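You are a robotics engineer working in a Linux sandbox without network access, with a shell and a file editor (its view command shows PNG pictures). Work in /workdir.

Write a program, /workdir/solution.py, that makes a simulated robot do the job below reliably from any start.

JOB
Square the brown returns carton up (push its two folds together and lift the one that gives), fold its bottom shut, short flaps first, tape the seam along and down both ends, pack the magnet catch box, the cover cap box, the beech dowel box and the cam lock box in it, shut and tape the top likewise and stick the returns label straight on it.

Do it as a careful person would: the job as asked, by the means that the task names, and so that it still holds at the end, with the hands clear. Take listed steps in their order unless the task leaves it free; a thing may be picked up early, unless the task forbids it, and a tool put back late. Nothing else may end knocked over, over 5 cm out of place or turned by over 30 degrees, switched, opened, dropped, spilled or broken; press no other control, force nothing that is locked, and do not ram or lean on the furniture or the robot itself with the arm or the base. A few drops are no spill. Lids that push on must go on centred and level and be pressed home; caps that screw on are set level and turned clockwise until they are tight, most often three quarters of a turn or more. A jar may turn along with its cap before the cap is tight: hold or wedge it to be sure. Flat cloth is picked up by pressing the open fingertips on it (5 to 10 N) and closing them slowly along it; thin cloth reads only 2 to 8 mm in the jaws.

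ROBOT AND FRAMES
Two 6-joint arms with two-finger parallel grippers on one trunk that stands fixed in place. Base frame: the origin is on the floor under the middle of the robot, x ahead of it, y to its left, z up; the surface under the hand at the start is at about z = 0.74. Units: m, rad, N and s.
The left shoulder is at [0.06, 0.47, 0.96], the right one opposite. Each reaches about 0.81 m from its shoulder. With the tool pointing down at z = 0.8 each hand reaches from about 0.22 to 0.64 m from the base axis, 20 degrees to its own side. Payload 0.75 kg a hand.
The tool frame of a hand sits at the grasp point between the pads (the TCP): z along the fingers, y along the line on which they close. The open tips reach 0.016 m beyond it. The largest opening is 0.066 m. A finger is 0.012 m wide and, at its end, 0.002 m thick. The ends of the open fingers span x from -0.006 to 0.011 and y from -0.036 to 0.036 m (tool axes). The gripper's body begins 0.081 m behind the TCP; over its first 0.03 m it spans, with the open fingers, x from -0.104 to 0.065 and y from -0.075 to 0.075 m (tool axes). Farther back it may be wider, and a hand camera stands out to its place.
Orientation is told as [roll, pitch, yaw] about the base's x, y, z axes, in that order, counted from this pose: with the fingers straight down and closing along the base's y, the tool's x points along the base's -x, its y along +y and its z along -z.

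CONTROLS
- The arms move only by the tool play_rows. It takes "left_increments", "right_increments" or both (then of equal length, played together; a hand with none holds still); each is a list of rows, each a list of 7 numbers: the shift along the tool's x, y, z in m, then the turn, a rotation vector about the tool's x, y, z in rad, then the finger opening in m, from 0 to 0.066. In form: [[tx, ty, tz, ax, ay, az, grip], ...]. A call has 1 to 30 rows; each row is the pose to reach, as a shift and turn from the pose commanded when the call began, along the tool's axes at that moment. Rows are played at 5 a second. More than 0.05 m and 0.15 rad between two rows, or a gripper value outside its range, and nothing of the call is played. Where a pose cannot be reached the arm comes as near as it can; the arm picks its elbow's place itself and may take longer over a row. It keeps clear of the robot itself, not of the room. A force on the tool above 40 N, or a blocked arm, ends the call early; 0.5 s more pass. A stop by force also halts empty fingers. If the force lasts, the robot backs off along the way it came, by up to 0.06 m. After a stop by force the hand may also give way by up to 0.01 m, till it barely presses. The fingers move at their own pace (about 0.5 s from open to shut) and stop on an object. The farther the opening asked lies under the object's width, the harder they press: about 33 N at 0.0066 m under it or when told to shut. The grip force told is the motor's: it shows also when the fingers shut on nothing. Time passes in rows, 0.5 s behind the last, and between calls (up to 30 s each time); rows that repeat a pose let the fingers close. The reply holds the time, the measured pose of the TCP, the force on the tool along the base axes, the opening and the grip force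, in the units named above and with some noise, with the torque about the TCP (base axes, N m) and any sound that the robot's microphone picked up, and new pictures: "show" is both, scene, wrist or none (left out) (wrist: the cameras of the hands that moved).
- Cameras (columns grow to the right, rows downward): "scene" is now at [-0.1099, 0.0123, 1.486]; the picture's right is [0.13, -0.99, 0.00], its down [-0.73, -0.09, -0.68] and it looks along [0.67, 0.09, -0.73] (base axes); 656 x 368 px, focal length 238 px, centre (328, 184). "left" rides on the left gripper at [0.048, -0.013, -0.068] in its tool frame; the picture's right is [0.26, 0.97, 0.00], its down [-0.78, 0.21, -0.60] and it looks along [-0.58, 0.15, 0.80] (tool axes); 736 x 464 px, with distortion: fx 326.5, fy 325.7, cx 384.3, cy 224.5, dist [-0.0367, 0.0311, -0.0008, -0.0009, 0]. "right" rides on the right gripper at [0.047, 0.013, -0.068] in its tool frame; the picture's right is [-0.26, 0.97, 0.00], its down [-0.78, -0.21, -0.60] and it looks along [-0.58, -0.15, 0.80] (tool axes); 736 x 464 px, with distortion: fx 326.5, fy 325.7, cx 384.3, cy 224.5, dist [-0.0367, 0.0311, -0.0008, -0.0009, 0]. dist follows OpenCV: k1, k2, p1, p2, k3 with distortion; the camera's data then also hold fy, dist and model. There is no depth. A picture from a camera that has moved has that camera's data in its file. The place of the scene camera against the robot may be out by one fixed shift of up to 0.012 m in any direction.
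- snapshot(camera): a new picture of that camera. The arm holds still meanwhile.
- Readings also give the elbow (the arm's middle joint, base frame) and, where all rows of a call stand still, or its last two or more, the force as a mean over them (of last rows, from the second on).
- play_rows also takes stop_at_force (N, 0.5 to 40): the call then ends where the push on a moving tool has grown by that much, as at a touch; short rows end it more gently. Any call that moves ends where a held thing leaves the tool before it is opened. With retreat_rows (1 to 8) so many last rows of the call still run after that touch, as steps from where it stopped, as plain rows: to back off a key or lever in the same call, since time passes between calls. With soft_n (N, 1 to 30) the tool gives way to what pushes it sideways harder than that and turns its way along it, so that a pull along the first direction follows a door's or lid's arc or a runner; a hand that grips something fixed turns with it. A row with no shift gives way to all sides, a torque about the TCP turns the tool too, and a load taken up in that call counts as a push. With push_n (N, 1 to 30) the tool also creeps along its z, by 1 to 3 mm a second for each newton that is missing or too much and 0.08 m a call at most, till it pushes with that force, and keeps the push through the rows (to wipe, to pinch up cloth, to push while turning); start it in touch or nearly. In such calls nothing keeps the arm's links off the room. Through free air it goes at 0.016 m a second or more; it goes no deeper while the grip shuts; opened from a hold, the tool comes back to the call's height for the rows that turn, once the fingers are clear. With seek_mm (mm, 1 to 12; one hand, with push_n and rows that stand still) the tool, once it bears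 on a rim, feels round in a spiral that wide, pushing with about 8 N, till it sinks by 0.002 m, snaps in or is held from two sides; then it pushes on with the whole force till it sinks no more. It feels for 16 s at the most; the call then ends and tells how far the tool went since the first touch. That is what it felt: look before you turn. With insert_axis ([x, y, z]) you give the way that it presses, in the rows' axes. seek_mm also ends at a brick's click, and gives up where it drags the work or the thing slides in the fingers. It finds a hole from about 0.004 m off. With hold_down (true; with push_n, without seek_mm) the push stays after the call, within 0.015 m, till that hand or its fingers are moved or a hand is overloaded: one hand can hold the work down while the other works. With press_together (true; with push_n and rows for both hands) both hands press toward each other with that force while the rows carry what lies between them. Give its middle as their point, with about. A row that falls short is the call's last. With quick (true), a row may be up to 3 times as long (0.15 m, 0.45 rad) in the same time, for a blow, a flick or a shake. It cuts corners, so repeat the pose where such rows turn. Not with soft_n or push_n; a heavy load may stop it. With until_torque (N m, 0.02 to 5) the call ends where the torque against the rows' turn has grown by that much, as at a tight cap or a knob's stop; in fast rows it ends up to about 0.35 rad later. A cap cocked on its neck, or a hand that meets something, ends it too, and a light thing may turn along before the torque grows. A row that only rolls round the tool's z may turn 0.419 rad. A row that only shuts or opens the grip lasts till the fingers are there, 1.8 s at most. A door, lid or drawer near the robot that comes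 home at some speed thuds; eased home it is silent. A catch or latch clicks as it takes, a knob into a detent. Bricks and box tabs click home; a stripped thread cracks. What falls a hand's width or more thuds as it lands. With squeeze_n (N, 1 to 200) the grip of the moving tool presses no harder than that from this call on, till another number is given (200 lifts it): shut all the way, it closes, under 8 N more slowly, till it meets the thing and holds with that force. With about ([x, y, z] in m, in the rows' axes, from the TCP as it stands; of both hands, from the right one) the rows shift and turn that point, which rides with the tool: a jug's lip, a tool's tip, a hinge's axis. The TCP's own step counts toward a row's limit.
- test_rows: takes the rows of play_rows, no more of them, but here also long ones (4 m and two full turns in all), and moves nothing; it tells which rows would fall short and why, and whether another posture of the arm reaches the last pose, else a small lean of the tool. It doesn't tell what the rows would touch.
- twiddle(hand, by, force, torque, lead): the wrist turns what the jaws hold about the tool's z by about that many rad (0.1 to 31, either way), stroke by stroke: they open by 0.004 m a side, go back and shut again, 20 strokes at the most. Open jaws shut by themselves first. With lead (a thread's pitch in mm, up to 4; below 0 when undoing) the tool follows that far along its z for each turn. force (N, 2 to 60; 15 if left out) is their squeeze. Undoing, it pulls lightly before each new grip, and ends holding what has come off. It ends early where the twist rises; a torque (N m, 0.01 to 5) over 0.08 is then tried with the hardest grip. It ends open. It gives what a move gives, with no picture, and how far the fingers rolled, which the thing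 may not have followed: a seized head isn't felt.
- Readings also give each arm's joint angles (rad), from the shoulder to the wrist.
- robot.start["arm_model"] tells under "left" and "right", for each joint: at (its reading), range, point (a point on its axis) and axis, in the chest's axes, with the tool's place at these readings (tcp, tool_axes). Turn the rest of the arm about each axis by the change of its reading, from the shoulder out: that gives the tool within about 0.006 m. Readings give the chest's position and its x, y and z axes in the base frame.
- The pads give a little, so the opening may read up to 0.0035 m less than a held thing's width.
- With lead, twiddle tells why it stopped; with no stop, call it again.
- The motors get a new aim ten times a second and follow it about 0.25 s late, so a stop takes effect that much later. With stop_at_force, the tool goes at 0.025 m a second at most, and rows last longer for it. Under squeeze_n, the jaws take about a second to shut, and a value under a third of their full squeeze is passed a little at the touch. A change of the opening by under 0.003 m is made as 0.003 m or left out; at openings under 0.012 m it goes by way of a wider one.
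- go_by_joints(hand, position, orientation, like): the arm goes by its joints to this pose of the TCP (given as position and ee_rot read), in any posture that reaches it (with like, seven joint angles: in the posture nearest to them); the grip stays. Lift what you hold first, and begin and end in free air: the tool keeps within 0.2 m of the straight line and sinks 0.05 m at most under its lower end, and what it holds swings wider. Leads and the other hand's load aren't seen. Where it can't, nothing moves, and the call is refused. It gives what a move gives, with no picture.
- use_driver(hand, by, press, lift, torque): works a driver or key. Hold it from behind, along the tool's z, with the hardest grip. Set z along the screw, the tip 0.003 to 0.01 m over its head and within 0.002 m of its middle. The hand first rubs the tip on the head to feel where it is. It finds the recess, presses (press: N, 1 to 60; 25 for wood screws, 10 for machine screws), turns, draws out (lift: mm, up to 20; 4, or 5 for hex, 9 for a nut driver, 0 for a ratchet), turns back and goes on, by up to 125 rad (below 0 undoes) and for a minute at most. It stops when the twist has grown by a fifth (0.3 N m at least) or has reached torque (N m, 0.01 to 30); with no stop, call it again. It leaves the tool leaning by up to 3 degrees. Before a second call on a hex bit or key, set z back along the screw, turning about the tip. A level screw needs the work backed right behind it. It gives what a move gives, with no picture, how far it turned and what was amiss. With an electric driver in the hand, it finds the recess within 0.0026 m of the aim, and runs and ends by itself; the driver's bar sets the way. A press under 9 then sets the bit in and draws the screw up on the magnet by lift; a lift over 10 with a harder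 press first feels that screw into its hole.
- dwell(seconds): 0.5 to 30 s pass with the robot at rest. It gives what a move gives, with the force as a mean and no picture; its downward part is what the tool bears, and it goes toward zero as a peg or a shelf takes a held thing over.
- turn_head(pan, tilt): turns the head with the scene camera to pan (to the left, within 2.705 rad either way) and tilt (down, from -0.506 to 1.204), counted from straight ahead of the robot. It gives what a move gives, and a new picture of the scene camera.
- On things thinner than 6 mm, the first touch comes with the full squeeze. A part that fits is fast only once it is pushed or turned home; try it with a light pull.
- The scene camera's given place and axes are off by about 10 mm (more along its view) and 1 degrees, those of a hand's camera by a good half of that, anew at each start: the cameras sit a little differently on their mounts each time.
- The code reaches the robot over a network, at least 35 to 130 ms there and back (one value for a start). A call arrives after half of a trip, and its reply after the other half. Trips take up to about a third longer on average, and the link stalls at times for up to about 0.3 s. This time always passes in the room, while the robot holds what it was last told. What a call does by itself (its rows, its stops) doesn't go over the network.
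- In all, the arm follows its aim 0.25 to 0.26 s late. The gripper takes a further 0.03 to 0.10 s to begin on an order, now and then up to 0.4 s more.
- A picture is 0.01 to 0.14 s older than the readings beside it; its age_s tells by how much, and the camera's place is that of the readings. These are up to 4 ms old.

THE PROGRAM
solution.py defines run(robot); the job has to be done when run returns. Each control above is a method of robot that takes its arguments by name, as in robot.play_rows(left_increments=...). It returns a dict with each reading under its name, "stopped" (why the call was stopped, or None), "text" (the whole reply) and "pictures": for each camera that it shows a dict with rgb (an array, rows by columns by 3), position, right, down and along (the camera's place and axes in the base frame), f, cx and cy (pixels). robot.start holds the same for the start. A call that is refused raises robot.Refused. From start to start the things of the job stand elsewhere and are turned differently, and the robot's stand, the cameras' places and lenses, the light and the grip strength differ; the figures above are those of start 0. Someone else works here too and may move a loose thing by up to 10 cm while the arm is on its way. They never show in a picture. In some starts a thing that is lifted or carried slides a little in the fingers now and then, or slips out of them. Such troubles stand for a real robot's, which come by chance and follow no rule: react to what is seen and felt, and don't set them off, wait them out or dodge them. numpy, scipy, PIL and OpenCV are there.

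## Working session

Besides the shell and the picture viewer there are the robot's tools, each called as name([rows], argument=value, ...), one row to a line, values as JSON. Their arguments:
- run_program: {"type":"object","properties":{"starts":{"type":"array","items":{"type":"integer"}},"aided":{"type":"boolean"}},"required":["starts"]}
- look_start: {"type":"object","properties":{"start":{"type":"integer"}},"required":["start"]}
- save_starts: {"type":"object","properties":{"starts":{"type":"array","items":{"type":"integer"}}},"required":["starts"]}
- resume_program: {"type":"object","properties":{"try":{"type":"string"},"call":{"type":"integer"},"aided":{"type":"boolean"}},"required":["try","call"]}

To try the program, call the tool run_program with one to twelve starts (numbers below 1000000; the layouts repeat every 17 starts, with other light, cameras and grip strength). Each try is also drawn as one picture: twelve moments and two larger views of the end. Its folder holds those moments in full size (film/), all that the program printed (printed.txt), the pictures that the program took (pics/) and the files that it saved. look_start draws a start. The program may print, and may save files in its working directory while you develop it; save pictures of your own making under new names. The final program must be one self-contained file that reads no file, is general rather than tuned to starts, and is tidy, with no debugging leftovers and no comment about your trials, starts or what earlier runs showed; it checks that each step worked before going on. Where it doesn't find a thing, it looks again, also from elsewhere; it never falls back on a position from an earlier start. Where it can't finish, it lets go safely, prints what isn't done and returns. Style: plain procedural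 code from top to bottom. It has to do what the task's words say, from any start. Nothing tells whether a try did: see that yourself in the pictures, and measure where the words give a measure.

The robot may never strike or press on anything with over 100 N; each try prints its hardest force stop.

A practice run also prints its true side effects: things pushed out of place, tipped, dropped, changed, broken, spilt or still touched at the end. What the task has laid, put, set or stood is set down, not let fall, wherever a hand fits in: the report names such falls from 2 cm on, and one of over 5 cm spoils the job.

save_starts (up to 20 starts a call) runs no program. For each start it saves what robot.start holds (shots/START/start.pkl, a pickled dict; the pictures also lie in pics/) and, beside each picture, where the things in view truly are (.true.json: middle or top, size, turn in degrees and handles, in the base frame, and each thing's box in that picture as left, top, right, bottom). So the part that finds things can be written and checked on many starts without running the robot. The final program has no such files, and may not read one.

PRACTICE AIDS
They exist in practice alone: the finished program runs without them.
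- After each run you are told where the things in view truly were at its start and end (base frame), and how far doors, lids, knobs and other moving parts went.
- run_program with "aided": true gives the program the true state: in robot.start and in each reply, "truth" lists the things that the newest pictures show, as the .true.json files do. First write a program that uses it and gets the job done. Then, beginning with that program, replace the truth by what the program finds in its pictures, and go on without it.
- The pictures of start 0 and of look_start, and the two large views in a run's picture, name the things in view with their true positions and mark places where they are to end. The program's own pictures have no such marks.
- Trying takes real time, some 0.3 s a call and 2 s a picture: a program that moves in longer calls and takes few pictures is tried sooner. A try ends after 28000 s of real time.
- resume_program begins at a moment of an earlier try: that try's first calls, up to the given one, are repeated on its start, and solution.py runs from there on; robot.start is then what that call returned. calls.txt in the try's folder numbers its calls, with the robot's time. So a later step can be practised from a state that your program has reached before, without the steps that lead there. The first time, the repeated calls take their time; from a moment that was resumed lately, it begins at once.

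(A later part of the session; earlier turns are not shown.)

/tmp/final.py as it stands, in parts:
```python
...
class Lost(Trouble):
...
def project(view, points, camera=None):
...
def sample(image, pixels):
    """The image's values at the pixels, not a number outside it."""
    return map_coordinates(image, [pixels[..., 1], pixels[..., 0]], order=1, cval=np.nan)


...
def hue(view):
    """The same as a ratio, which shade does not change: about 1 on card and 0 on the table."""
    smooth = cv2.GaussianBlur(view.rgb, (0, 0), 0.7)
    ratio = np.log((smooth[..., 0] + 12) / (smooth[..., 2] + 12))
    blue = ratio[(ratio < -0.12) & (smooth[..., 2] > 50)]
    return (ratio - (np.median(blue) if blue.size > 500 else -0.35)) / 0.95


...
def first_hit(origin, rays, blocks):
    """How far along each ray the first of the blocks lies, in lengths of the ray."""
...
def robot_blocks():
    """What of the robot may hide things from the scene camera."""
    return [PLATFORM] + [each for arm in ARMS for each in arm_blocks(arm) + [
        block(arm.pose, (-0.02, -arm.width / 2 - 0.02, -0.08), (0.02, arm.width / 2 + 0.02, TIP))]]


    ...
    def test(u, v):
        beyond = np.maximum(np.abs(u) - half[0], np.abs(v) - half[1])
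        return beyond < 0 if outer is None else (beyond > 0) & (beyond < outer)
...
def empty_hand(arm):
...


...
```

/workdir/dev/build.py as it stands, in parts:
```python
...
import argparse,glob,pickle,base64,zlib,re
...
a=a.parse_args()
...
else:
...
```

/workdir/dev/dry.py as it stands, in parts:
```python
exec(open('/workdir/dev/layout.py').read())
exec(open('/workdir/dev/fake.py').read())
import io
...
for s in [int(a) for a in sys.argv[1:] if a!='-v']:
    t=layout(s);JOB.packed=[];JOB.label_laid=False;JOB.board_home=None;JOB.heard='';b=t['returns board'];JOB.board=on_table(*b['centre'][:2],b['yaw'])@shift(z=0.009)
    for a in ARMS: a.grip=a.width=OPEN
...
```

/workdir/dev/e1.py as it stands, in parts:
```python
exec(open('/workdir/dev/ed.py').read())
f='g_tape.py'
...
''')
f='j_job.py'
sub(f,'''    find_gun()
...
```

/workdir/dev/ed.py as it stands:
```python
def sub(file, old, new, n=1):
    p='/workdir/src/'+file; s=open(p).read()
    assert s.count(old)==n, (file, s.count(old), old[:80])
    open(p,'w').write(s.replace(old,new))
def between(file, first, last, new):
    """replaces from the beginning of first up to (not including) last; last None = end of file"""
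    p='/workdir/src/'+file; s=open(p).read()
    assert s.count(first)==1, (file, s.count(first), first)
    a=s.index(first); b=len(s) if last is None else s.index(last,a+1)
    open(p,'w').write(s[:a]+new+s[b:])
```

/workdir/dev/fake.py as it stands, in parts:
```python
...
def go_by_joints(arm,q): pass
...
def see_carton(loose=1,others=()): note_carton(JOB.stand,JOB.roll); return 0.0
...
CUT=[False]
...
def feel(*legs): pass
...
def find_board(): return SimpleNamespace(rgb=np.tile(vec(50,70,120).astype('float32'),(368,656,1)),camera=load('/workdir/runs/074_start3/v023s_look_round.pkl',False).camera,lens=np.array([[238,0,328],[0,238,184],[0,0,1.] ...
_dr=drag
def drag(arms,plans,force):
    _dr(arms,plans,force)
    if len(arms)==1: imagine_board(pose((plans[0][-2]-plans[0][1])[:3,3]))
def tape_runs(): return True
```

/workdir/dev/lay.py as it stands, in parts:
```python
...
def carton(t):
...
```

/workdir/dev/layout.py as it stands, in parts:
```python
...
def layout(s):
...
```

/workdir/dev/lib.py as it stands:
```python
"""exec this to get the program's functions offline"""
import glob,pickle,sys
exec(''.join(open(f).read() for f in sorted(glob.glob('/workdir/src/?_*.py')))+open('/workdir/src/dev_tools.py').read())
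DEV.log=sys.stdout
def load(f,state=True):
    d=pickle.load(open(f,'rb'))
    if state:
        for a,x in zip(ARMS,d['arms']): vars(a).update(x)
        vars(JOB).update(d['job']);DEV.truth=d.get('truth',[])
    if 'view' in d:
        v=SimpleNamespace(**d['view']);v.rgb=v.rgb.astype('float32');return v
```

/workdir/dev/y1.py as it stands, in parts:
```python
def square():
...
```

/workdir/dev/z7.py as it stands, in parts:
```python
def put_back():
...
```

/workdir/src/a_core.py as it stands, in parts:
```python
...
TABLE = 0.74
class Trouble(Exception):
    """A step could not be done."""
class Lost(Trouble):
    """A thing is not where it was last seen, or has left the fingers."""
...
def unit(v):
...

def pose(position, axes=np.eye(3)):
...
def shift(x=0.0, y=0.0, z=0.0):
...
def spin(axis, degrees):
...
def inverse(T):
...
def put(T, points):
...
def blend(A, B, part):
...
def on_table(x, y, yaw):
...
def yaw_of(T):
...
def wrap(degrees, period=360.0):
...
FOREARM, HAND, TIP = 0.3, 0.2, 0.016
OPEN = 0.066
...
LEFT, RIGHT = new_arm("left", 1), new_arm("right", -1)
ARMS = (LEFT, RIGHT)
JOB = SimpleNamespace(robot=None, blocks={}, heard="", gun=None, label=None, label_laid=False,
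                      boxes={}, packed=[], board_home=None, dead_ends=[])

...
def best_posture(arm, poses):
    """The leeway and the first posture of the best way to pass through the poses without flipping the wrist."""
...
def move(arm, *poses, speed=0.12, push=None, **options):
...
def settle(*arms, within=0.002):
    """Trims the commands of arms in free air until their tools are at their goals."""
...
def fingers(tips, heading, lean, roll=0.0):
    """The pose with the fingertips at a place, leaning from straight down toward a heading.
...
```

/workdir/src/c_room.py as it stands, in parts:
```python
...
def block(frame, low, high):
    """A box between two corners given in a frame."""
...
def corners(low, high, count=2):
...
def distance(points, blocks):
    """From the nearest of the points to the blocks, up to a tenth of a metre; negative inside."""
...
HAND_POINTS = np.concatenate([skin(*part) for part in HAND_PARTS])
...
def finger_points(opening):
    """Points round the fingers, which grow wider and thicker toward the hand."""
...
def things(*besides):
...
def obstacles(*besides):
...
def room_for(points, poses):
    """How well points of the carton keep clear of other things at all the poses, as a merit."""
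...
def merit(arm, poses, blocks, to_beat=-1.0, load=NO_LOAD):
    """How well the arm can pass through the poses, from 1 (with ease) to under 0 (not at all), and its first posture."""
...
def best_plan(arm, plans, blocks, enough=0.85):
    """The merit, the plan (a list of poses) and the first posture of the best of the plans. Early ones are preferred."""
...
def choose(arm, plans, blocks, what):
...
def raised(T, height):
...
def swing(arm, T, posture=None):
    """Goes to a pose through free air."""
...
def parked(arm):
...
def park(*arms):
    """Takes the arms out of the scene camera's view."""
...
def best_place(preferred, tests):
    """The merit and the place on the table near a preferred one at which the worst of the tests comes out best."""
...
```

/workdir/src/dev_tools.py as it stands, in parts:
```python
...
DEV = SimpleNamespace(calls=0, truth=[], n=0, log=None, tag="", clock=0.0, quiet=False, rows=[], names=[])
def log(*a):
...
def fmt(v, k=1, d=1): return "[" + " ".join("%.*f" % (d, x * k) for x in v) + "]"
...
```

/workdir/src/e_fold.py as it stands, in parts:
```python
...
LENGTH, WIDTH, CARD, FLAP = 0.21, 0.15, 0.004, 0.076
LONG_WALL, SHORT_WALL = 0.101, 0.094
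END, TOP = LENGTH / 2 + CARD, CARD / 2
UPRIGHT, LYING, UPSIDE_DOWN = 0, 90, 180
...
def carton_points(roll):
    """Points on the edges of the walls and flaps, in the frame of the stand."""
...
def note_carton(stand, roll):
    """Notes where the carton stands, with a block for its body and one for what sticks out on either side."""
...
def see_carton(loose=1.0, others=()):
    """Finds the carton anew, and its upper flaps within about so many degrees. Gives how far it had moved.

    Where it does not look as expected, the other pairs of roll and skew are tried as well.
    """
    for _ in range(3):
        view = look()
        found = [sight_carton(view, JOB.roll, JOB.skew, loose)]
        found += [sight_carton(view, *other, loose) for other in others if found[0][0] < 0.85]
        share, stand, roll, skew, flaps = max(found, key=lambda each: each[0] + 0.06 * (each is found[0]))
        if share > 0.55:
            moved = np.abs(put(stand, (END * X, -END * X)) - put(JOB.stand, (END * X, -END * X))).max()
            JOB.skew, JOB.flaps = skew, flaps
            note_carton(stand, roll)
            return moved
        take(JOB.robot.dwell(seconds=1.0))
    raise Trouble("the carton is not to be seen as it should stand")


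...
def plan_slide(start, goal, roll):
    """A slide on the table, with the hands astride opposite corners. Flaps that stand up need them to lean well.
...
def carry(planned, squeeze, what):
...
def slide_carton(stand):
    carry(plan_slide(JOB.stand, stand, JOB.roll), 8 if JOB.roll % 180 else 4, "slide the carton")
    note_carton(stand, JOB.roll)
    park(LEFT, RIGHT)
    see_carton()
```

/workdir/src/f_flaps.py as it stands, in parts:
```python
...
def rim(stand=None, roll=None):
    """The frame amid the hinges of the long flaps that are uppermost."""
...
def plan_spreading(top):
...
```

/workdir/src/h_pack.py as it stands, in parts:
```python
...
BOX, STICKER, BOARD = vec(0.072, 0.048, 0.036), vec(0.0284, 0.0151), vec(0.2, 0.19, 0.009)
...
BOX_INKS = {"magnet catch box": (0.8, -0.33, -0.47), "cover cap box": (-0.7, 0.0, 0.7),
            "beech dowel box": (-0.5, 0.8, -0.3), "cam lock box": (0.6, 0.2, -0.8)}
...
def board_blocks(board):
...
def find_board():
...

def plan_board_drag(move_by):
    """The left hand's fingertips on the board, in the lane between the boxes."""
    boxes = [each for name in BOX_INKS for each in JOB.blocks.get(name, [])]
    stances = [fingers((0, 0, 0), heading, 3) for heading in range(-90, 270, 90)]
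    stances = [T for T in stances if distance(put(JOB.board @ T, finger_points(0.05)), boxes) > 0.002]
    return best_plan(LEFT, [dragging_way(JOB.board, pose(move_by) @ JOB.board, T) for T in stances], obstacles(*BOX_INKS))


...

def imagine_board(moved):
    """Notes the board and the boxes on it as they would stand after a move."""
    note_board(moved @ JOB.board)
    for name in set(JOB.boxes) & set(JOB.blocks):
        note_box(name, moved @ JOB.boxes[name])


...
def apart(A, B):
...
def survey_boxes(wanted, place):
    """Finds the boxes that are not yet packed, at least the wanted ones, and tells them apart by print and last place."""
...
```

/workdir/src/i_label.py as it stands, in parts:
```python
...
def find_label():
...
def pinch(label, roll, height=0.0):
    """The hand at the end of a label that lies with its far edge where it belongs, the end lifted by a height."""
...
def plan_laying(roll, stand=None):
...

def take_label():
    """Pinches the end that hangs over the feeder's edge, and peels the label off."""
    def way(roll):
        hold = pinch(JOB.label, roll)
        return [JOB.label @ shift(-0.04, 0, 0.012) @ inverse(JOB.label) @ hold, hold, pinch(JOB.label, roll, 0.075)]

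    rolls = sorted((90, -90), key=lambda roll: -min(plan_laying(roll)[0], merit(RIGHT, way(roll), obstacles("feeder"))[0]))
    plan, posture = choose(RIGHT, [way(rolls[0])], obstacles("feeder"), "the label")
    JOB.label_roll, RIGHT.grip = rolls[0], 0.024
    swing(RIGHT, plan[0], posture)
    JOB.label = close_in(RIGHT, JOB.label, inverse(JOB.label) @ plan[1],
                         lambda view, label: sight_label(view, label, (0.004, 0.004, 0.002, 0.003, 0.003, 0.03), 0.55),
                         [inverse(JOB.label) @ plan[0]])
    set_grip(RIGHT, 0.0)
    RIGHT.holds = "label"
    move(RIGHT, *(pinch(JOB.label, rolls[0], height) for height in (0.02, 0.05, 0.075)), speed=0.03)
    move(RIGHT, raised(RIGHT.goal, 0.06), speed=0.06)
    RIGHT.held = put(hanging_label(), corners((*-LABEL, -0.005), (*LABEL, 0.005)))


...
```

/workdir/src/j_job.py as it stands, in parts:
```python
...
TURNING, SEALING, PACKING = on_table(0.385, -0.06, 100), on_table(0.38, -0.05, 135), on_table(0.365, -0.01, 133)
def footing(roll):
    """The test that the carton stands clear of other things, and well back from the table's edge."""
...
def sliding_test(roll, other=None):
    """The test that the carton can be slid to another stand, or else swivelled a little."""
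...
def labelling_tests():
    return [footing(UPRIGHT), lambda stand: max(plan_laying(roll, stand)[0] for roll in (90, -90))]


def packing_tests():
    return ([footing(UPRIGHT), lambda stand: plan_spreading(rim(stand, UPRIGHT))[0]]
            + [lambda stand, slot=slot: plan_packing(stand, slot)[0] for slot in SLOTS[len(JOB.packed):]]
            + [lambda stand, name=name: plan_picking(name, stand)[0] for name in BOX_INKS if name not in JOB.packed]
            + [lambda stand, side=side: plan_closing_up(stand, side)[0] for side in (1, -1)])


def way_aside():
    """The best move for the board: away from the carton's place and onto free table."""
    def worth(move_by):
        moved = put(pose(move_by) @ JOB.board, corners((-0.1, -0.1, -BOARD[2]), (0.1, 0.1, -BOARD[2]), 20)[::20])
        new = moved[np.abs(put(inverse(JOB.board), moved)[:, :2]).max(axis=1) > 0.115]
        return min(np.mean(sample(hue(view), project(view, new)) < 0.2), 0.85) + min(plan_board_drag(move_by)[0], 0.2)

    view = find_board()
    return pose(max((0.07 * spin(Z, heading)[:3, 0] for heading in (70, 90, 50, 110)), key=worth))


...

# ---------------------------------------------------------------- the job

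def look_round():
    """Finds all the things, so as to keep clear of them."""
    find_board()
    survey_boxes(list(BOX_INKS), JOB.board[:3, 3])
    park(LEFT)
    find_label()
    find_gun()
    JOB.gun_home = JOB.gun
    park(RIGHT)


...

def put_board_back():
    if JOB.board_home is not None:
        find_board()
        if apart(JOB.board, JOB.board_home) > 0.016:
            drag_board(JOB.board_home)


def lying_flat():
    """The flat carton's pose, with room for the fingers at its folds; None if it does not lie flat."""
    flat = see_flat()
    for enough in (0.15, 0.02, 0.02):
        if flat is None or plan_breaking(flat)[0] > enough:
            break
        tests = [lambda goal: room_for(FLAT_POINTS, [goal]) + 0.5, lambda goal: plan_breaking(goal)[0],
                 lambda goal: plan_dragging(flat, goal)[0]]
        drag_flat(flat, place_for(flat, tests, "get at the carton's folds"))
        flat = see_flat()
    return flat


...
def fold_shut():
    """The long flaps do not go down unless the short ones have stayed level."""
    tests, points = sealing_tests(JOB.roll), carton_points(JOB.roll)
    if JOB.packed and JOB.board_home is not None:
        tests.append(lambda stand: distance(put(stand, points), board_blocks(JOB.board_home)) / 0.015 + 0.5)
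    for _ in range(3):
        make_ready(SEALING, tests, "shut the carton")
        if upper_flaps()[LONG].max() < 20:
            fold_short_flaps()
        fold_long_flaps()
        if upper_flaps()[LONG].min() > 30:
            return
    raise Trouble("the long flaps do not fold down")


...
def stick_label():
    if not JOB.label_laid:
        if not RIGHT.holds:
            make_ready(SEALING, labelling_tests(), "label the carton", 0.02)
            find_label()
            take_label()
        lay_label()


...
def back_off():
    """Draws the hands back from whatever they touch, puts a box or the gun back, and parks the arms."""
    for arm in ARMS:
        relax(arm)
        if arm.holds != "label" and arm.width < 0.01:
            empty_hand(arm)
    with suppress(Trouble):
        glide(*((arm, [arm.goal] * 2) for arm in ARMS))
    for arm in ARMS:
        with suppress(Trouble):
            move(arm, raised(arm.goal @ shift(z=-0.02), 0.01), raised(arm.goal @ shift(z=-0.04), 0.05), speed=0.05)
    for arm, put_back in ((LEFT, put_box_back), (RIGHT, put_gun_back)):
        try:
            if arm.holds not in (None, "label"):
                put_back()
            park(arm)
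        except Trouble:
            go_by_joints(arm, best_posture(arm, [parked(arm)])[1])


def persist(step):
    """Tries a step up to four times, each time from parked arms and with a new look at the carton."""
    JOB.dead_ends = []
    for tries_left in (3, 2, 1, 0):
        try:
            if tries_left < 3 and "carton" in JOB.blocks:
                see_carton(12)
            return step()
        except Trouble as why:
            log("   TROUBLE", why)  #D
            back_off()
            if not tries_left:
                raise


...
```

```bash
cd /workdir && python3 - <<'E'
exec(open('/workdir/dev/ed.py').read())
sub('a_core.py','boxes={}, packed=[], board_home=None, dead_ends=[])','boxes={}, packed=[], board_moved=np.zeros(3), dead_ends=[])')
# see_carton
sub('e_fold.py','''        if share > 0.55:
            moved = np.abs(put(stand, (END * X, -END * X)) - put(JOB.stand, (END * X, -END * X))).max()
''','''        moved = np.abs(put(stand, (END * X, -END * X)) - put(JOB.stand, (END * X, -END * X))).max()
        if share > (0.43 if moved < 0.006 and roll == JOB.roll else 0.55):
''')
sub('e_fold.py','''    carry(plan_slide(JOB.stand, stand, JOB.roll), 8 if JOB.roll % 180 else 4, "slide the carton")
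    note_carton(stand, JOB.roll)
    park(LEFT, RIGHT)
    see_carton()
''','''    """A firm hold on the corners of the open tube would push it out of square."""
    carry(plan_slide(JOB.stand, stand, JOB.roll), {UPRIGHT: 4, UPSIDE_DOWN: 2}.get(JOB.roll, 8), "slide the carton")
    note_carton(stand, JOB.roll)
    park(LEFT, RIGHT)
    see_carton()


def plan_shove(faces, length, leans, *besides):
    """The merit, plan, posture and arm for open fingertips to push one of some faces, frames with x along the push."""
    stops = ((-0.026, 0.07), (-0.018, 0), (length - 0.005, 0), (length - 0.016, 0.004), (length - 0.026, 0.07))
    plans = [[face @ fingers((x, 0, z), 0, lean, roll) for x, z in stops] for face in faces for lean in leans for roll in (0, 180)]
    hand = np.r_[finger_points(OPEN), HAND_POINTS]
    plans = [plan for plan in plans if distance(np.r_[put(plan[0], hand), put(plan[1], hand)], things()) > 0.002]
    return max(((*best_plan(arm, plans, obstacles(*besides), 0.5), arm) for arm in ARMS), key=lambda each: each[0])


def shove(planned, check_stayed, what):
    """Pushes a thing over the table with one hand. Close to the table, the fingertips first feel for it."""
    score, plan, posture, arm = planned
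    log("   shove", arm.name, what, round(score, 2))  #D
    if score <= 0:
        raise Trouble(f"the arms find no way to push the {what}")
    arm.grip = OPEN
    swing(arm, plan[0], posture)
    check_stayed()
    move(arm, plan[1], speed=0.05)
    settle(arm)
    if put(plan[1], TIP * Z)[2] < TABLE + 0.01:
        feel((arm, -0.0015 * Z))
        move(arm, *[raised(arm.goal, 0.0025)] * 2)
    move(arm, *(raised(T, (arm.goal - plan[1])[2, 3]) for T in plan[2:]), speed=0.04)
    park(arm)


def shove_carton(goal):
    """Pushes the carton by a wall toward a place, where there is no room to take it between the hands."""
    options = []
    for turn in range(0, 360, 180 if JOB.roll % 180 else 90):
        wall = JOB.stand @ spin(Z, turn) @ shift(-(WIDTH / 2 + CARD if turn % 180 else END))
        length = min(wall[:3, 0] @ (goal - JOB.stand)[:3, 3], 0.06)
        moved = pose(length * wall[:3, 0]) @ JOB.stand
        if length > 0.008 and room_for(carton_points(JOB.roll), [moved]) > 0:
            heights = (0.09, 0.11) if JOB.roll == UPSIDE_DOWN else (0.035, 0.06, 0.085)
            options.append((plan_shove([raised(wall, z) for z in heights], length, (45, 55, 35), "carton"), length, moved))
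    if not options:
        raise Trouble("the carton cannot be pushed nearer to its place")
    planned, _, moved = max(options, key=lambda each: min(each[0][0], 0.3) * each[1])
    shove(planned, check_carton_stayed, "carton")
    note_carton(moved, JOB.roll)
    see_carton()
''')
between('h_pack.py','def plan_board_drag(move_by):','def imagine_board(moved):','''def board_edges():
    """Frames amid the board's edges, just over the table, with x toward its middle."""
    return [JOB.board @ spin(Z, turn) @ shift(-BOARD[:2].mean() / 2, 0, 0.007 - BOARD[2]) for turn in range(0, 360, 90)]


def plan_board_shove(edge, length):
    return plan_shove([edge], length, (15, 8, 22), "board", *BOX_INKS)


def shove_board(edge, length):
    def check_stayed():
        find_board()
        if apart(JOB.board, before) > 0.012:
            raise Lost("the board has been moved")

    before = JOB.board
    shove(plan_board_shove(edge, length), check_stayed, "board")
    find_board()
    JOB.board_moved = JOB.board_moved + (JOB.board - before)[:3, 3]
    log("   board shoved", fmt(length * edge[:2, 0], 1000, 0), fmt((JOB.board - before)[:2, 3], 1000, 0))  #D
    if len(JOB.packed) < len(BOX_INKS):
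        survey_boxes([name for name in BOX_INKS if name not in JOB.packed], JOB.board[:3, 3])
        park(LEFT)


''')
between('j_job.py','def way_aside():','# ---------------------------------------------------------------- the job','''def ways_aside():
    """The edges and lengths by which the board can be pushed to the left, onto free table, and back again."""
    view, edges, found = find_board(), board_edges(), []
    eye = view.camera[:3, 3]
    for edge, opposite in zip(edges, edges[2:] + edges[:2]):
        for length in (0.07, 0.055, 0.035) * int(edge[1, 0] > 0.4):
            ahead = put(edge, corners((0.21, -0.1, 0), (0.2 + length, 0.1, 0), 12)[::12])
            free = (sample(hue(view), project(view, ahead)) < 0.2) | (first_hit(eye, ahead - eye, robot_blocks()[1:]) < 1)
            move_by = pose(length * edge[:3, 0])
            imagine_board(move_by)
            back = plan_board_shove(move_by @ opposite, length)[0] > 0.1 or length < 0.04
            imagine_board(inverse(move_by))
            if free.mean() > 0.85 and ahead[:, 0].min() > JOB.edge and back and plan_board_shove(edge, length)[0] > 0.05:
                found.append((edge, length))
                break
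    return found


def place_for(preferred, tests, what):
    """The best place for the carton. The board is pushed aside for a while if that makes a poor place a good deal better."""
    def score_after(way):
        move_by = pose(way[1] * way[0][:3, 0])
        imagine_board(move_by)
        better = best_place(preferred, tests)[0]
        imagine_board(inverse(move_by))
        log("   PLACE", what, "%.2f" % score, "aside", fmt(move_by[:2, 3], 1000, 0), "%.2f" % better)  #D
        return better, way

    score, place = best_place(preferred, tests)
    if score < 0.28 and np.linalg.norm(JOB.board_moved) < 0.02:
        better, way = max(map(score_after, ways_aside()), key=lambda each: each[0], default=(-1, None))
        if better > max(score, 0) + 0.1:
            shove_board(*way)
            score, place = best_place(preferred, tests)
    log("   PLACE", what, "%.2f" % score, "" if place is None else "(%.3f %.3f %.0f)" % (*place[:2, 3], yaw_of(place)))  #D
    if place is None:
        raise Trouble(f"there is no room to {what}")
    return place


def bring_nearer(goal):
    """Slides the carton to a place, or part of the way."""
    direct = plan_slide(JOB.stand, goal, JOB.roll)[0]
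    if direct < 0.1:
        legs = [lambda stand: plan_slide(JOB.stand, stand, JOB.roll)[0], sliding_test(JOB.roll, goal)]
        score, halfway = best_place(blend(JOB.stand, goal, 0.5), [footing(JOB.roll)] + legs)
        if score > max(direct, 0):
            slide_carton(halfway)
        elif direct <= 0:
            return shove_carton(goal)
    slide_carton(goal)


def make_ready(preferred, tests, what, enough=0.15):
    """Brings the carton to where it passes the tests, unless it does so where it stands."""
    for _ in range(4):
        score = min(test(JOB.stand) for test in tests)
        log("   ready", what, "%.2f" % score)  #D
        if score > enough:
            return
        goal = place_for(preferred, tests, what)
        if score > 0 and min(test(goal) for test in tests) < score + 0.1:
            return
        bring_nearer(goal)


''')
between('j_job.py','def put_board_back():','def lying_flat():','''def put_board_back():
    for _ in range(4):
        if np.linalg.norm(JOB.board_moved) < 0.018:
            return
        find_board()
        edge = min(board_edges(), key=lambda edge: edge[:3, 0] @ JOB.board_moved)
        shove_board(edge, -edge[:3, 0] @ JOB.board_moved)
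    raise Trouble("the board does not go back to its place")


''')
sub('j_job.py','''    if JOB.packed and JOB.board_home is not None:
        tests.append(lambda stand: distance(put(stand, points), board_blocks(JOB.board_home)) / 0.015 + 0.5)
''','''    if JOB.packed:
        tests.append(lambda stand: distance(put(stand, points), board_blocks(pose(-JOB.board_moved) @ JOB.board)) / 0.015 + 0.5)
''')
sub('j_job.py','''def packing_tests():
    return ([footing(UPRIGHT), lambda stand: plan_spreading(rim(stand, UPRIGHT))[0]]
''','''def packing_tests():
    """With its flaps spread the carton is awkward to swivel, so it is packed at about the heading at which it is shut."""
    return ([lambda stand: (32 - abs(wrap(yaw_of(stand) - yaw_of(SEALING)))) / 20,
             footing(UPRIGHT), lambda stand: plan_spreading(rim(stand, UPRIGHT))[0]]
''')
between('j_job.py','    for arm, put_back in ((LEFT, put_box_back)','def persist(step):','''    for arm, put_back in ((LEFT, put_box_back), (RIGHT, put_gun_back)):
        for rise in (0.05, 0.08, 0.0):
            try:
                if arm.holds not in (None, "label"):
                    put_back()
                park(arm)
                break
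            except Lost:
                empty_hand(arm)
            except Trouble:
                with suppress(Trouble):
                    move(arm, raised(arm.goal, rise), speed=0.05) if rise else go_by_joints(arm, best_posture(arm, [parked(arm)])[1])
        if arm.holds not in (None, "label"):
            raise Trouble(f"the {arm.holds} cannot be set down")


''')
import re
p='/workdir/dev/fake.py';s=open(p).read()
a=s.index('_dr=drag\n');b=s.index('def tape_runs')
s=s[:a]+'''_sh=shove
def shove(planned,check,what):
    _sh(planned,check,what)
    if what=='board': imagine_board(pose((planned[1][2]-planned[1][1])[:3,3])@pose(-0.013*unit((planned[1][2]-planned[1][1])[:3,3])))
def tape_runs():
    JOB.heard='rip rip'; return not CUT[0]
'''
open(p,'w').write(s)
p='/workdir/dev/dry.py';s=open(p).read()
s=s.replace("JOB.board_home=None;","JOB.board_moved=np.zeros(3);JOB.gun_home=JOB.gun;")
open(p,'w').write(s)
E
grep -n "board_home\|drag_board\|plan_board_drag\|way_aside" -r src dev/*.py | cut -c1-140; cat src/dev_tools.py | sed -n 1,124p | cut -c1-200
```

```text
dev/layout.py:13:    JOB.board_home=None;JOB.blocks['card']=[block(np.eye(4),(JOB.edge+0.47,-0.35,0.0),(1.1,0.35,1.05))]

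# ---------------------------------------------------------------- development only
import pickle, time, base64, zlib, traceback
DEV = SimpleNamespace(calls=0, truth=[], n=0, log=None, tag="", clock=0.0, quiet=False, rows=[], names=[])
def log(*a):
    if DEV.log is None: DEV.log = open("log.txt", "w")
    print(*a, file=DEV.log, flush=True)
class Counted:
    def __init__(s, robot): s._r = robot
    def __getattr__(s, name):
        a = getattr(s._r, name)
        if name in ("start", "Refused"): return a
        def call(**kw):
            r = a(**kw)
            DEV.calls += 1
            if isinstance(r, dict):
                if r.get("truth") and name == "snapshot": DEV.truth = r["truth"]
                DEV.clock = r.get("clock", DEV.clock)
            return r
        return call
def fmt(v, k=1, d=1): return "[" + " ".join("%.*f" % (d, x * k) for x in v) + "]"
def trace(arms, reply):
    extra = [l for l in reply["text"].split("\n") if l and "joints allow" not in l and not l.startswith(("left_", "right_", "clock", "chest", "head", "stops so", "truth", "pictures"))]
    for arm in arms:
        e = twist_of(pose(-arm.goal[:3, 3]) @ arm.pose @ inverse(pose((0, 0, 0), arm.goal[:3, :3])))
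        log("    %d %s p%s e%s r%s f%s w%.1f q%s" % (DEV.calls, arm.name[0], fmt(put(arm.pose, TIP * Z), 1, 3), fmt(e[:3], 1000), fmt(np.degrees(e[3:])), fmt(arm.force, 1, 0), arm.width * 1000, fmt(ar
        c = postures_as_read(arm, arm.sent) if postures(arm, pose(arm.error[6:9]) @ arm.sent) else arm.q
        DEV.rows.append((DEV.calls, arm.name, arm.q, arm.aim, c, arm.force, arm.torque, arm.drag.copy(), arm.push.copy(), arm.load))
    if extra or reply["stopped"]: log("    !!", reply["stopped"], "|".join(extra)[:300])
def angles(tr):
    K, phi, flaps = true_carton()
    where = "" if K is None else "K%s x%s z%s" % (fmt(K[:3, 3], 1, 3), fmt(K[:3, 0], 1, 2), fmt(K[:3, 2], 1, 2))
    return "%s phi=%.1f " % (where, phi) + " ".join("%s=%.0f" % kv for kv in sorted(flaps.items()) if abs(kv[1]) > 1.5)
def keep(view, name):
    DEV.n += 1
    file = "v%03d%s_%s" % (DEV.n, name[0], DEV.tag)
    with open(file + ".pkl", "wb") as f:
        v = dict(vars(view)); v["rgb"] = view.rgb.astype(np.uint8)
        pickle.dump({"view": v, "name": DEV.tag, "calls": DEV.calls, "truth": DEV.truth, "arms": [dict(vars(a)) for a in ARMS], "job": {k: x for k, x in vars(JOB).items() if k != "robot"}}, f)
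    log(" ", file, "t=%.0f" % DEV.clock, angles(DEV.truth) if name == "scene" else "")
def peek(tag, arm=None):
    old, DEV.tag = DEV.tag, tag
    v = look(arm); DEV.tag = old
    return v
def true(name):
    for t in DEV.truth:
        if t["name"] in (name, ("brown returns carton " + name).strip()): return t
def true_carton():
    """Tube frame (x to the left wall, y to the back wall, z to the top), wall angle, flap angles."""
    w = true("left wall") or true("right wall")
    phi = w["now"] if w else (180 - true("back wall")["now"] if true("back wall") else 90)
    s = vec(-math.cos(math.radians(phi)), math.sin(math.radians(phi)), 0); n = vec(s[1], -s[0], 0)
    mid = {"front": (-0.075 * s, -Y, 0.0505), "back": (0.075 * s, Y, 0.0505), "left": (0.105 * X, n, 0.047), "right": (-0.105 * X, -n, 0.047)}
    A, B, flaps = [], [], {}
    for k, (c, out, h) in mid.items():
        t = true("" if k == "front" else k + " wall")
        if t and "centre" in t: A.append(c + 0.002 * out); B.append(t["centre"])
        for e, sg in (("top", 1), ("bottom", -1)):
            t = true("%s %s flap" % (k, e))
            if t:
                p = c + 0.002 * out + sg * h * Z; f = math.radians(t["now"]); flaps[k[0] + e[0]] = t["now"]
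                A += [p, p + 0.038 * (sg * math.cos(f) * Z - math.sin(f) * out)]; B += [t["pivot"], t["centre"]]
    if len(A) < 4: return None, phi, flaps
    A, B = np.array(A), np.array(B, float)
    u, _, vt = np.linalg.svd((B - B.mean(0)).T @ (A - A.mean(0))); R = u @ np.diag([1, 1, np.linalg.det(u @ vt)]) @ vt
    return pose(B.mean(0) - R @ A.mean(0), R), phi, flaps
def true_flat():
    K, phi, _ = true_carton()
    c = put(K, 0.075 * vec(math.cos(math.radians(phi)), -math.sin(math.radians(phi)), 0))
    return on_table(c[0], c[1], yaw_of(K) - 90)
def checkpoint(name):
    DEV.tag = name
    log("==", name, "call", DEV.calls, "t=%.0f" % DEV.clock, "real %.0f" % (time.time() - DEV.t0))
    with open("ck_%s.pkl" % name, "wb") as f:
        pickle.dump({"name": name, "truth": DEV.truth, "calls": DEV.calls, "arms": [dict(vars(a)) for a in ARMS], "job": {k: v for k, v in vars(JOB).items() if k != "robot"}}, f)
def dev_run(robot, steps):
    DEV.t0 = time.time()
    robot = Counted(robot)
    names = [s.__name__ + "2" * (s in steps[:k]) for k, s in enumerate(steps)]
    steps = list(zip(steps, names))
    if RESUME:
        ck = pickle.loads(zlib.decompress(base64.b64decode(RESUME)))
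        for a, d in zip(ARMS, ck["arms"]): vars(a).update(d)
        vars(JOB).update(ck["job"]); JOB.robot = robot; DEV.calls = ck["calls"]; DEV.truth = ck.get("truth", [])
        steps = steps[names.index(FIRST or ck["name"]):]
    else:
        begin(robot)
    try:
        for s, name in steps:
            checkpoint(name)
            persist(s)
            if name == LAST: break
        checkpoint("end")
    except Exception:
        tb = traceback.format_exc().strip().split("\n"); log("FAILED", tb[-1], [l.split(", ", 1)[1] for l in tb if l.startswith("  File")][-6:]); print("FAILED", tb[-1])
    with open("rows.pkl", "wb") as f: pickle.dump(DEV.rows, f)
def spy(arm, eye, target, low=0.79):
    best = None
    for h in range(0, 360, 15):
        T = aiming(arm, np.array(eye, float), target, h) @ np.eye(4)
        for roll in range(0, 360, 15):
            T = aiming(arm, np.array(eye, float), target, h); room, q = best_posture(arm, [T])
            z = min(put(T, p)[2] for p in ((0, 0.04, 0.016), (0, -0.04, 0.016), (0, 0.075, -0.09), (0, -0.075, -0.09), (-0.104, 0, -0.12), (0, 0, -0.2)))
            if z > low and room > 0.05 and (best is None or min(room, 0.3) + z > best[0]): best = (min(room, 0.3) + z, T, q)
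            break
    if best is None: raise Trouble("no spy pose")
    swing(arm, best[1], best[2])
def true_stand():
    K, phi, _ = true_carton()
    x = K[:3, 0] if JOB.stand[:3, 0] @ K[:3, 0] > 0 else -K[:3, 0]
    return on_table(K[0, 3], K[1, 3], math.degrees(math.atan2(x[1], x[0])))
def true_things():
    JOB.blocks = getattr(JOB, "blocks", {})
    for t in DEV.truth:
        key = {"label feeder": "feeder", "returns board": "board", "red tape gun": "gun"}.get(t["name"], t["name"] if t["name"].endswith(" box") else None)
        if key: s = t["size"]; JOB.blocks[key] = [block(on_table(*t["centre"][:2], t["yaw"]), (-s[0] / 2, -s[1] / 2, 0), (s[0] / 2, s[1] / 2, t["foot_top_z"][1] - TABLE))]
def compare_carton(stand, roll, skew, flaps, share):
    K, phi, fl = true_carton()
    text = "    carton r%d (%.3f %.3f %.1f) skew %.1f flaps %s share %.2f" % (roll, *stand[:2, 3], yaw_of(stand), skew, fmt(flaps[int(roll == 180)], 1, 0), share)
    if K is not None: text += " ERR %s %.1f skew %.1f" % (fmt((stand - K)[:2, 3], 1000), wrap(yaw_of(stand) - yaw_of(K), 180), phi - 90)
    log(text)
def gun_true():
    t = true("red tape gun")
    return pose(t["centre"]) @ spin(Z, t["yaw"]) @ shift(0.0343 + 0.1074, 0.008 - 0.0624)
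```

```bash
cd /workdir && python3 dev/build.py >/dev/null; export OMP_NUM_THREADS=1; (timeout 560 python3 dev/dry.py 0 1 2 3 4 5 6 7 8 > dev/dryA.txt 2>&1 & timeout 560 python3 dev/dry.py 9 10 11 12 13 14 15 16 > dev/dryB.txt 2>&1; wait); cut -c1-160 dev/dryA.txt dev/dryB.txt | tail -30
```

```text
0 ok t=1016 cpu 44
1 ok t=1030 cpu 47
2 ok t=1011 cpu 36
3 ok t=1029 cpu 49
4 ok t=1089 cpu 39
5 ok t=1021 cpu 93
6 ok t=1026 cpu 14
7 ok t=1027 cpu 57
8 ok t=1062 cpu 74
9 ok t=1001 cpu 39
10 ok t=1061 cpu 111
11 ok t=1042 cpu 107
12 ok t=1051 cpu 233
13 ok t=1068 cpu 26
14 FAIL making room: there is no room to pack the carton t=25 cpu 2
```

```bash
cd /workdir && export OMP_NUM_THREADS=1; (timeout 500 python3 dev/dry.py 15 > dev/dryA.txt 2>&1 & timeout 500 python3 dev/dry.py 16 > dev/dryB.txt 2>&1; wait); cat dev/dryA.txt dev/dryB.txt | cut -c1-160; for s in $(seq 0 16); do echo "$s: $(grep -h "PLACE\|shove" dev/dry_$s.txt | sed 's/ *PLACE//; s/ the carton//; s/(.*)//' | tr '\n' ';' | tr -s ' ' | cut -c1-330)"; done
```

```text
15 FAIL sticking the label on: the right arm finds no way to the label t=895 cpu 70
16 ok t=1023 cpu 24
0:  pack 0.42 ; open 0.42 ; turn 0.50 ; shut 0.50 ; turn 0.50 ; turn 0.48 ; turn 0.50 ; pack 0.42 ; shut 0.50 ;
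1:  pack 0.50 ; get at's folds 0.50 ; open 0.35 ; turn 0.50 ; shut 0.50 ; turn 0.50 ; turn 0.50 ; turn 0.50 ; pack 0.50 ; shut 0.32 ;
2:  pack 0.37 ; open 0.35 ; turn 0.50 ; shut 0.50 ; turn 0.50 ; turn 0.50 ; turn 0.50 ; pack 0.37 ; shut 0.50 ;
3:  pack 0.31 ; open 0.35 ; turn 0.50 ; shut 0.50 ; turn 0.50 ; turn 0.48 ; turn 0.48 ; pack 0.31 ; shut 0.50 ;
4:  pack 0.31 ; get at's folds 0.50 ; open 0.15 aside [31 15] 0.35; shove left board 1.0; board shoved [31 15] [31 15]; open 0.35 ; turn 0.50 ; shut 0.50 ; turn 0.50 ; turn 0.47 ; turn 0.47 ; pack 0.49 ; shut 0.50 ; shove left board 0.3; board shoved [-31 -15] [-31 -15];
5:  pack 0.49 ; get at's folds 0.50 ; open 0.35 ; turn 0.50 ; shut 0.50 ; turn 0.50 ; turn 0.31 ; turn 0.46 ; pack 0.49 ; shut 0.50 ;
6:  pack 0.50 ; get at's folds 0.50 ; open 0.50 ; turn 0.50 ; shut 0.50 ; turn 0.50 ; turn 0.50 ; turn 0.50 ; pack 0.50 ; shut 0.50 ;
7:  pack 0.50 ; get at's folds 0.50 ; open 0.35 ; turn 0.50 ; shut 0.50 ; turn 0.50 ; turn 0.42 ; turn 0.50 ; pack 0.50 ; shut 0.50 ;
8:  pack -inf aside [49 50] 0.39; shove left board 0.68; board shoved [49 50] [49 50]; pack 0.39 ; open 0.50 ; turn 0.50 ; shut 0.50 ; turn 0.50 ; turn 0.50 ; turn 0.50 ; pack 0.39 ; shut 0.50 ; shove left board 1.0; board shoved [-49 -50] [-49 -50];
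9:  pack 0.31 ; open 0.35 ; turn 0.46 ; shut 0.50 ; turn 0.50 ; turn 0.50 ; turn 0.50 ; pack 0.31 ;
10:  pack 0.42 ; get at's folds 0.50 ; open 0.15 aside [16 68] 0.46; shove left board 1.0; board shoved [16 68] [16 68]; open 0.46 ; turn 0.48 ; shut 0.50 ; turn 0.50 ; turn 0.34 ; turn 0.50 ; pack 0.43 ; shut 0.50 ; shove left board 1.0; board shoved [-16 -68] [-16 -68];
11:  pack 0.39 ; open 0.15 aside [23 66] 0.46; shove left board 1.0; board shoved [23 66] [23 66]; open 0.46 ; turn 0.46 ; shut 0.50 ; turn 0.50 ; turn 0.19 ; turn 0.19 ; pack 0.50 ; shut 0.50 ; shove left board 1.0; board shoved [-23 -66] [-23 -66];
12:  pack 0.50 ; open 0.50 ; turn 0.46 ; shut 0.50 ; turn 0.50 ; turn 0.08 aside [-16 31] 0.40; turn 0.08 aside [62 33] 0.19; shove left board 0.65; board shoved [-16 31] [-16 31]; turn 0.40 ; turn 0.43 ; pack 0.50 ; shut 0.50 ; shove left board 0.95; board shoved [16 -31] [16 -31];
13:  pack 0.12 aside [0 70] 0.50; shove left board 0.78; board shoved [0 70] [0 70]; pack 0.50 ; open 0.47 ; turn 0.46 ; shut 0.50 ; turn 0.50 ; turn 0.50 ; turn 0.50 ; pack 0.50 ; shut 0.50 ; shove left board 1.0; board shoved [0 -70] [0 -70];
14:  pack -inf ;
15:  pack 0.42 ; open 0.35 ; turn 0.50 ; shut 0.50 ; turn 0.50 ; turn 0.36 ; turn 0.46 ; pack 0.42 ; shut 0.47 ;
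16:  pack 0.45 ; open 0.46 ; turn 0.46 ; shut 0.50 ; turn 0.50 ; turn 0.50 ; turn 0.48 ; pack 0.45 ; shut 0.50 ;
```

```bash
cd /workdir && cat dev/layout.py | cut -c1-220; tail -12 dev/dry_15.txt | cut -c1-150; grep "PLACE" dev/dry_15.txt | tail -3; cat > dev/q1.py <<'E'
exec(open('/workdir/dev/layout.py').read())
exec(open('/workdir/dev/fake.py').read())
DEV.log=sys.stdout
for s in range(17):
    t=layout(s);JOB.packed=[];JOB.board_moved=np.zeros(3);b=t['returns board'];JOB.board=on_table(*b['centre'][:2],b['yaw'])@shift(z=0.009)
    out=[]
    edges=board_edges()
    for edge,opp in zip(edges,edges[2:]+edges[:2]):
        if edge[1,0]>0.2:
            r=[]
            for L in (0.07,0.055):
                m=pose(L*edge[:3,0]);imagine_board(m);back=plan_board_shove(m@opp,L)[0];imagine_board(inverse(m))
                r.append('%.2f/%.2f'%(plan_board_shove(edge,L)[0],back))
            out.append('%4.0f %s'%(yaw_of(edge),r))
    print(s,fmt(b['centre'][:2],1,3),out)
E
python3 dev/q1.py
```

```text
exec(open('/workdir/dev/lib.py').read())
exec(open('/workdir/dev/lay.py').read().split("if __name__")[0].replace('def T(','def TRUTH(').replace('def carton(','def carton_truth('))
EDGES={2:.275,4:.275,6:.285,14:.285,9:.26}
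def layout(s):
    load('/workdir/runs/060_start3/ck_slide.pkl')
    t=TRUTH(s);DEV.truth=list(t.values());JOB.blocks={};true_things()
    L=t['returns label'];JOB.label=pose(L['centre'])@spin(Z,L['yaw']+90)
    JOB.blocks['feeder']=[block(JOB.label,FEEDER_LOW,FEEDER_HIGH), block(JOB.label, (*-LABEL, -0.01), (*LABEL, 0))];JOB.dead_ends=[]
    g=t.get('red tape gun') or {'centre':np.add(L['centre'],(-0.072,-0.15,-0.046)),'yaw':0}
    JOB.gun=pose(g['centre'])@spin(Z,g['yaw'])@shift(0.0343+0.1074,0.008-0.0624)
    note_gun(JOB.gun);JOB.packed=[];b=t['returns board'];JOB.board=on_table(*b['centre'][:2],b['yaw'])@shift(z=0.009)
    c,yaw=carton_truth(t);JOB.flat=on_table(*c,yaw);JOB.edge=EDGES.get(s,0.227)
    JOB.board_home=None;JOB.blocks['card']=[block(np.eye(4),(JOB.edge+0.47,-0.35,0.0),(1.1,0.35,1.05))]
    JOB.skew,JOB.flaps=-1.5,np.zeros((2,4))
    JOB.boxes={n:on_table(*v['centre'][:2],v['yaw'])@shift(z=0.009) for n,v in t.items() if n.endswith(' box')}
    for a in ARMS:
        a.error=np.zeros(15);a.q=best_posture(a,[parked(a)])[1];a.pose=tool_at(a,a.q);rest_where_it_is(a);empty_hand(a)
    return t
  R [121 -46] o [-0 0] off [0 0 0] p0.3 a-0.0 w0.0 T0.60 1
  cut -50 w0.0 T0.60
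  cut -44 w0.0 T0.60
  cut -38 w0.0 T0.60
  cut -32 w0.0 T0.60
  cut -26 w0.0 T0.60
== putting the tape gun back t=863 cpu 69
    route 2 -0.003 [0.04  0.026]
== sticking the label on t=890 cpu 70
   ready label the carton 0.73
   choose right the label -0.97 0
FAIL sticking the label on: the right arm finds no way to the label
   PLACE turn the carton 0.46 (0.340 -0.040 86)
   PLACE pack the carton 0.42 (0.365 -0.010 133)
   PLACE shut the carton 0.47 (0.320 -0.110 114)
0 [0.392 0.272] ["  57 ['1.00/1.00', '1.00/1.00']", " 147 ['0.68/-0.13', '0.68/-0.13']"]
1 [0.393 0.341] ["  82 ['1.00/1.00', '1.00/1.00']"]
2 [0.416 0.253] ["  19 ['0.63/0.38', '0.63/0.59']", " 109 ['0.66/1.00', '0.66/1.00']"]
3 [0.381 0.289] [" 159 ['0.93/0.13', '0.93/0.22']", "  69 ['1.00/1.00', '1.00/1.00']"]
4 [0.455 0.219] ["  26 ['1.00/-inf', '1.00/-inf']", " 116 ['-inf/1.00', '-inf/1.00']"]
5 [0.355 0.354] ["  89 ['1.00/1.00', '1.00/1.00']"]
6 [0.540 0.229] ["  93 ['-inf/1.00', '-inf/1.00']"]
7 [0.508 0.292] ["  97 ['0.59/1.00', '0.59/1.00']"]
8 [0.369 0.170] ["  46 ['0.68/1.00', '0.68/1.00']", " 136 ['0.43/-0.30', '0.43/-0.18']"]
9 [0.424 0.214] ["  90 ['0.63/1.00', '0.63/1.00']"]
10 [0.400 0.329] ["  77 ['1.00/1.00', '1.00/1.00']", " 167 ['0.94/0.16', '0.94/0.24']"]
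11 [0.354 0.226] ["  71 ['1.00/1.00', '1.00/1.00']", " 161 ['0.84/0.25', '0.84/0.25']"]
12 [0.384 0.299] [" 118 ['0.82/0.78', '0.82/0.63']", "  28 ['0.82/0.91', '0.82/1.00']"]
13 [0.423 0.198] ["  90 ['0.78/1.00', '0.78/1.00']"]
14 [0.487 0.184] ["  86 ['-inf/1.00', '-inf/1.00']"]
15 [0.404 0.391] [" 164 ['1.00/-0.08', '1.00/-0.01']", "  74 ['1.00/1.00', '1.00/1.00']"]
16 [0.422 0.272] ["  96 ['1.00/1.00', '1.00/1.00']"]
```

```bash
cd /workdir && python3 - <<'E'
exec(open('/workdir/dev/ed.py').read())
sub('h_pack.py','plan_shove([edge], length, (15, 8, 22), "board"','plan_shove([edge], length, (15, 8, 22, 0, -8, -16), "board"')
between('i_label.py','def take_label():','    JOB.label_roll, RIGHT.grip = rolls[0]','''def way_to_label(roll):
    hold = pinch(JOB.label, roll)
    return [JOB.label @ shift(-0.04, 0, 0.012) @ inverse(JOB.label) @ hold, hold, pinch(JOB.label, roll, 0.075)]


def labelling_merit(roll, stand):
    """How well the right hand, rolled one way or the other, can take the label and lay it on the shut carton."""
    carton = block(stand, (-END, -WIDTH / 2 - CARD, 0), (END, WIDTH / 2 + CARD, LONG_WALL + 2 * CARD))
    return min(plan_laying(roll, stand)[0], merit(RIGHT, way_to_label(roll), obstacles("feeder", "carton") + [carton])[0])


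def take_label():
    """Pinches the end that hangs over the feeder's edge, and peels the label off."""
    roll = max((90, -90), key=lambda roll: labelling_merit(roll, JOB.stand))
    plan, posture = choose(RIGHT, [way_to_label(roll)], obstacles("feeder"), "the label")
''')
sub('i_label.py','JOB.label_roll, RIGHT.grip = rolls[0], 0.024','JOB.label_roll, RIGHT.grip = roll, 0.024')
sub('i_label.py','pinch(JOB.label, rolls[0], height)','pinch(JOB.label, roll, height)')
sub('j_job.py','lambda stand: max(plan_laying(roll, stand)[0] for roll in (90, -90))]','lambda stand: max(labelling_merit(roll, stand) for roll in (90, -90))]')
sub('j_job.py','''            make_ready(SEALING, labelling_tests(), "label the carton", 0.02)
            find_label()
''','''            find_label()
            make_ready(SEALING, labelling_tests(), "label the carton", 0.02)
''')
E
grep -n "def find_label" -A4 src/i_label.py; python3 dev/build.py >/dev/null;  python3 dev/q1.py | sed -n '5p;7p;15p'; export OMP_NUM_THREADS=1; (timeout 500 python3 dev/dry.py 15 > dev/dryA.txt 2>&1 & timeout 500 python3 dev/dry.py 14 > dev/dryB.txt 2>&1; wait); cat dev/dryA.txt dev/dryB.txt | cut -c1-160; for s in 14 15; do echo "$s: $(grep -h "PLACE\|shove" dev/dry_$s.txt | sed 's/ *PLACE//; s/ the carton//; s/(.*)//' | tr '\n' ';' | tr -s ' ' | cut -c1-400)"; done
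```

```text
28:def find_label():
29-    JOB.label = find(RIGHT, "label", spot_label, sight_label, 0 * X, JOB.label)
30-    JOB.blocks["feeder"] = [block(JOB.label, FEEDER_LOW, FEEDER_HIGH), block(JOB.label, (*-LABEL, -0.01), (*LABEL, 0))]
31-
32-
4 [0.455 0.219] ["  26 ['1.00/0.61', '1.00/0.76']", " 116 ['0.55/1.00', '0.55/1.00']"]
6 [0.540 0.229] ["  93 ['0.28/1.00', '0.28/1.00']"]
14 [0.487 0.184] ["  86 ['0.66/1.00', '0.66/1.00']"]
15 ok t=1026 cpu 69
14 ok t=1053 cpu 18
14:  pack -inf aside [5 70] 0.50; shove left board 0.66; board shoved [5 70] [5 70]; pack 0.50 ; open 0.40 ; turn 0.50 ; shut 0.50 ; turn 0.50 ; turn 0.48 ; turn 0.48 ; pack 0.50 ; shut 0.50 ; shove left board 1.0; board shoved [-5 -70] [-5 -70];
15:  pack 0.42 ; open 0.35 ; turn 0.50 ; shut 0.50 ; turn 0.50 ; turn 0.36 ; turn 0.46 ; pack 0.42 ; shut 0.47 ; label 0.50 ;
```

```bash
cd /workdir && python3 dev/build.py && cp -r src src_bak_088 && cat dev/sm
```

```text
#!/bin/bash
# sm run: steps reached and troubles of every start
for d in /workdir/runs/$1_start*; do echo "## $(basename $d): $(grep '^== ' $d/log.txt | tail -1 | cut -c4-50)"; awk '/^== /{s=$2} /TROUBLE|LOST|FAILED|WRONG/{print "  " s ":" $0}' $d/log.txt | sed 's/ (the readings are from after.*//; s/  */ /g' | cut -c1-${2:-170}; done
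```

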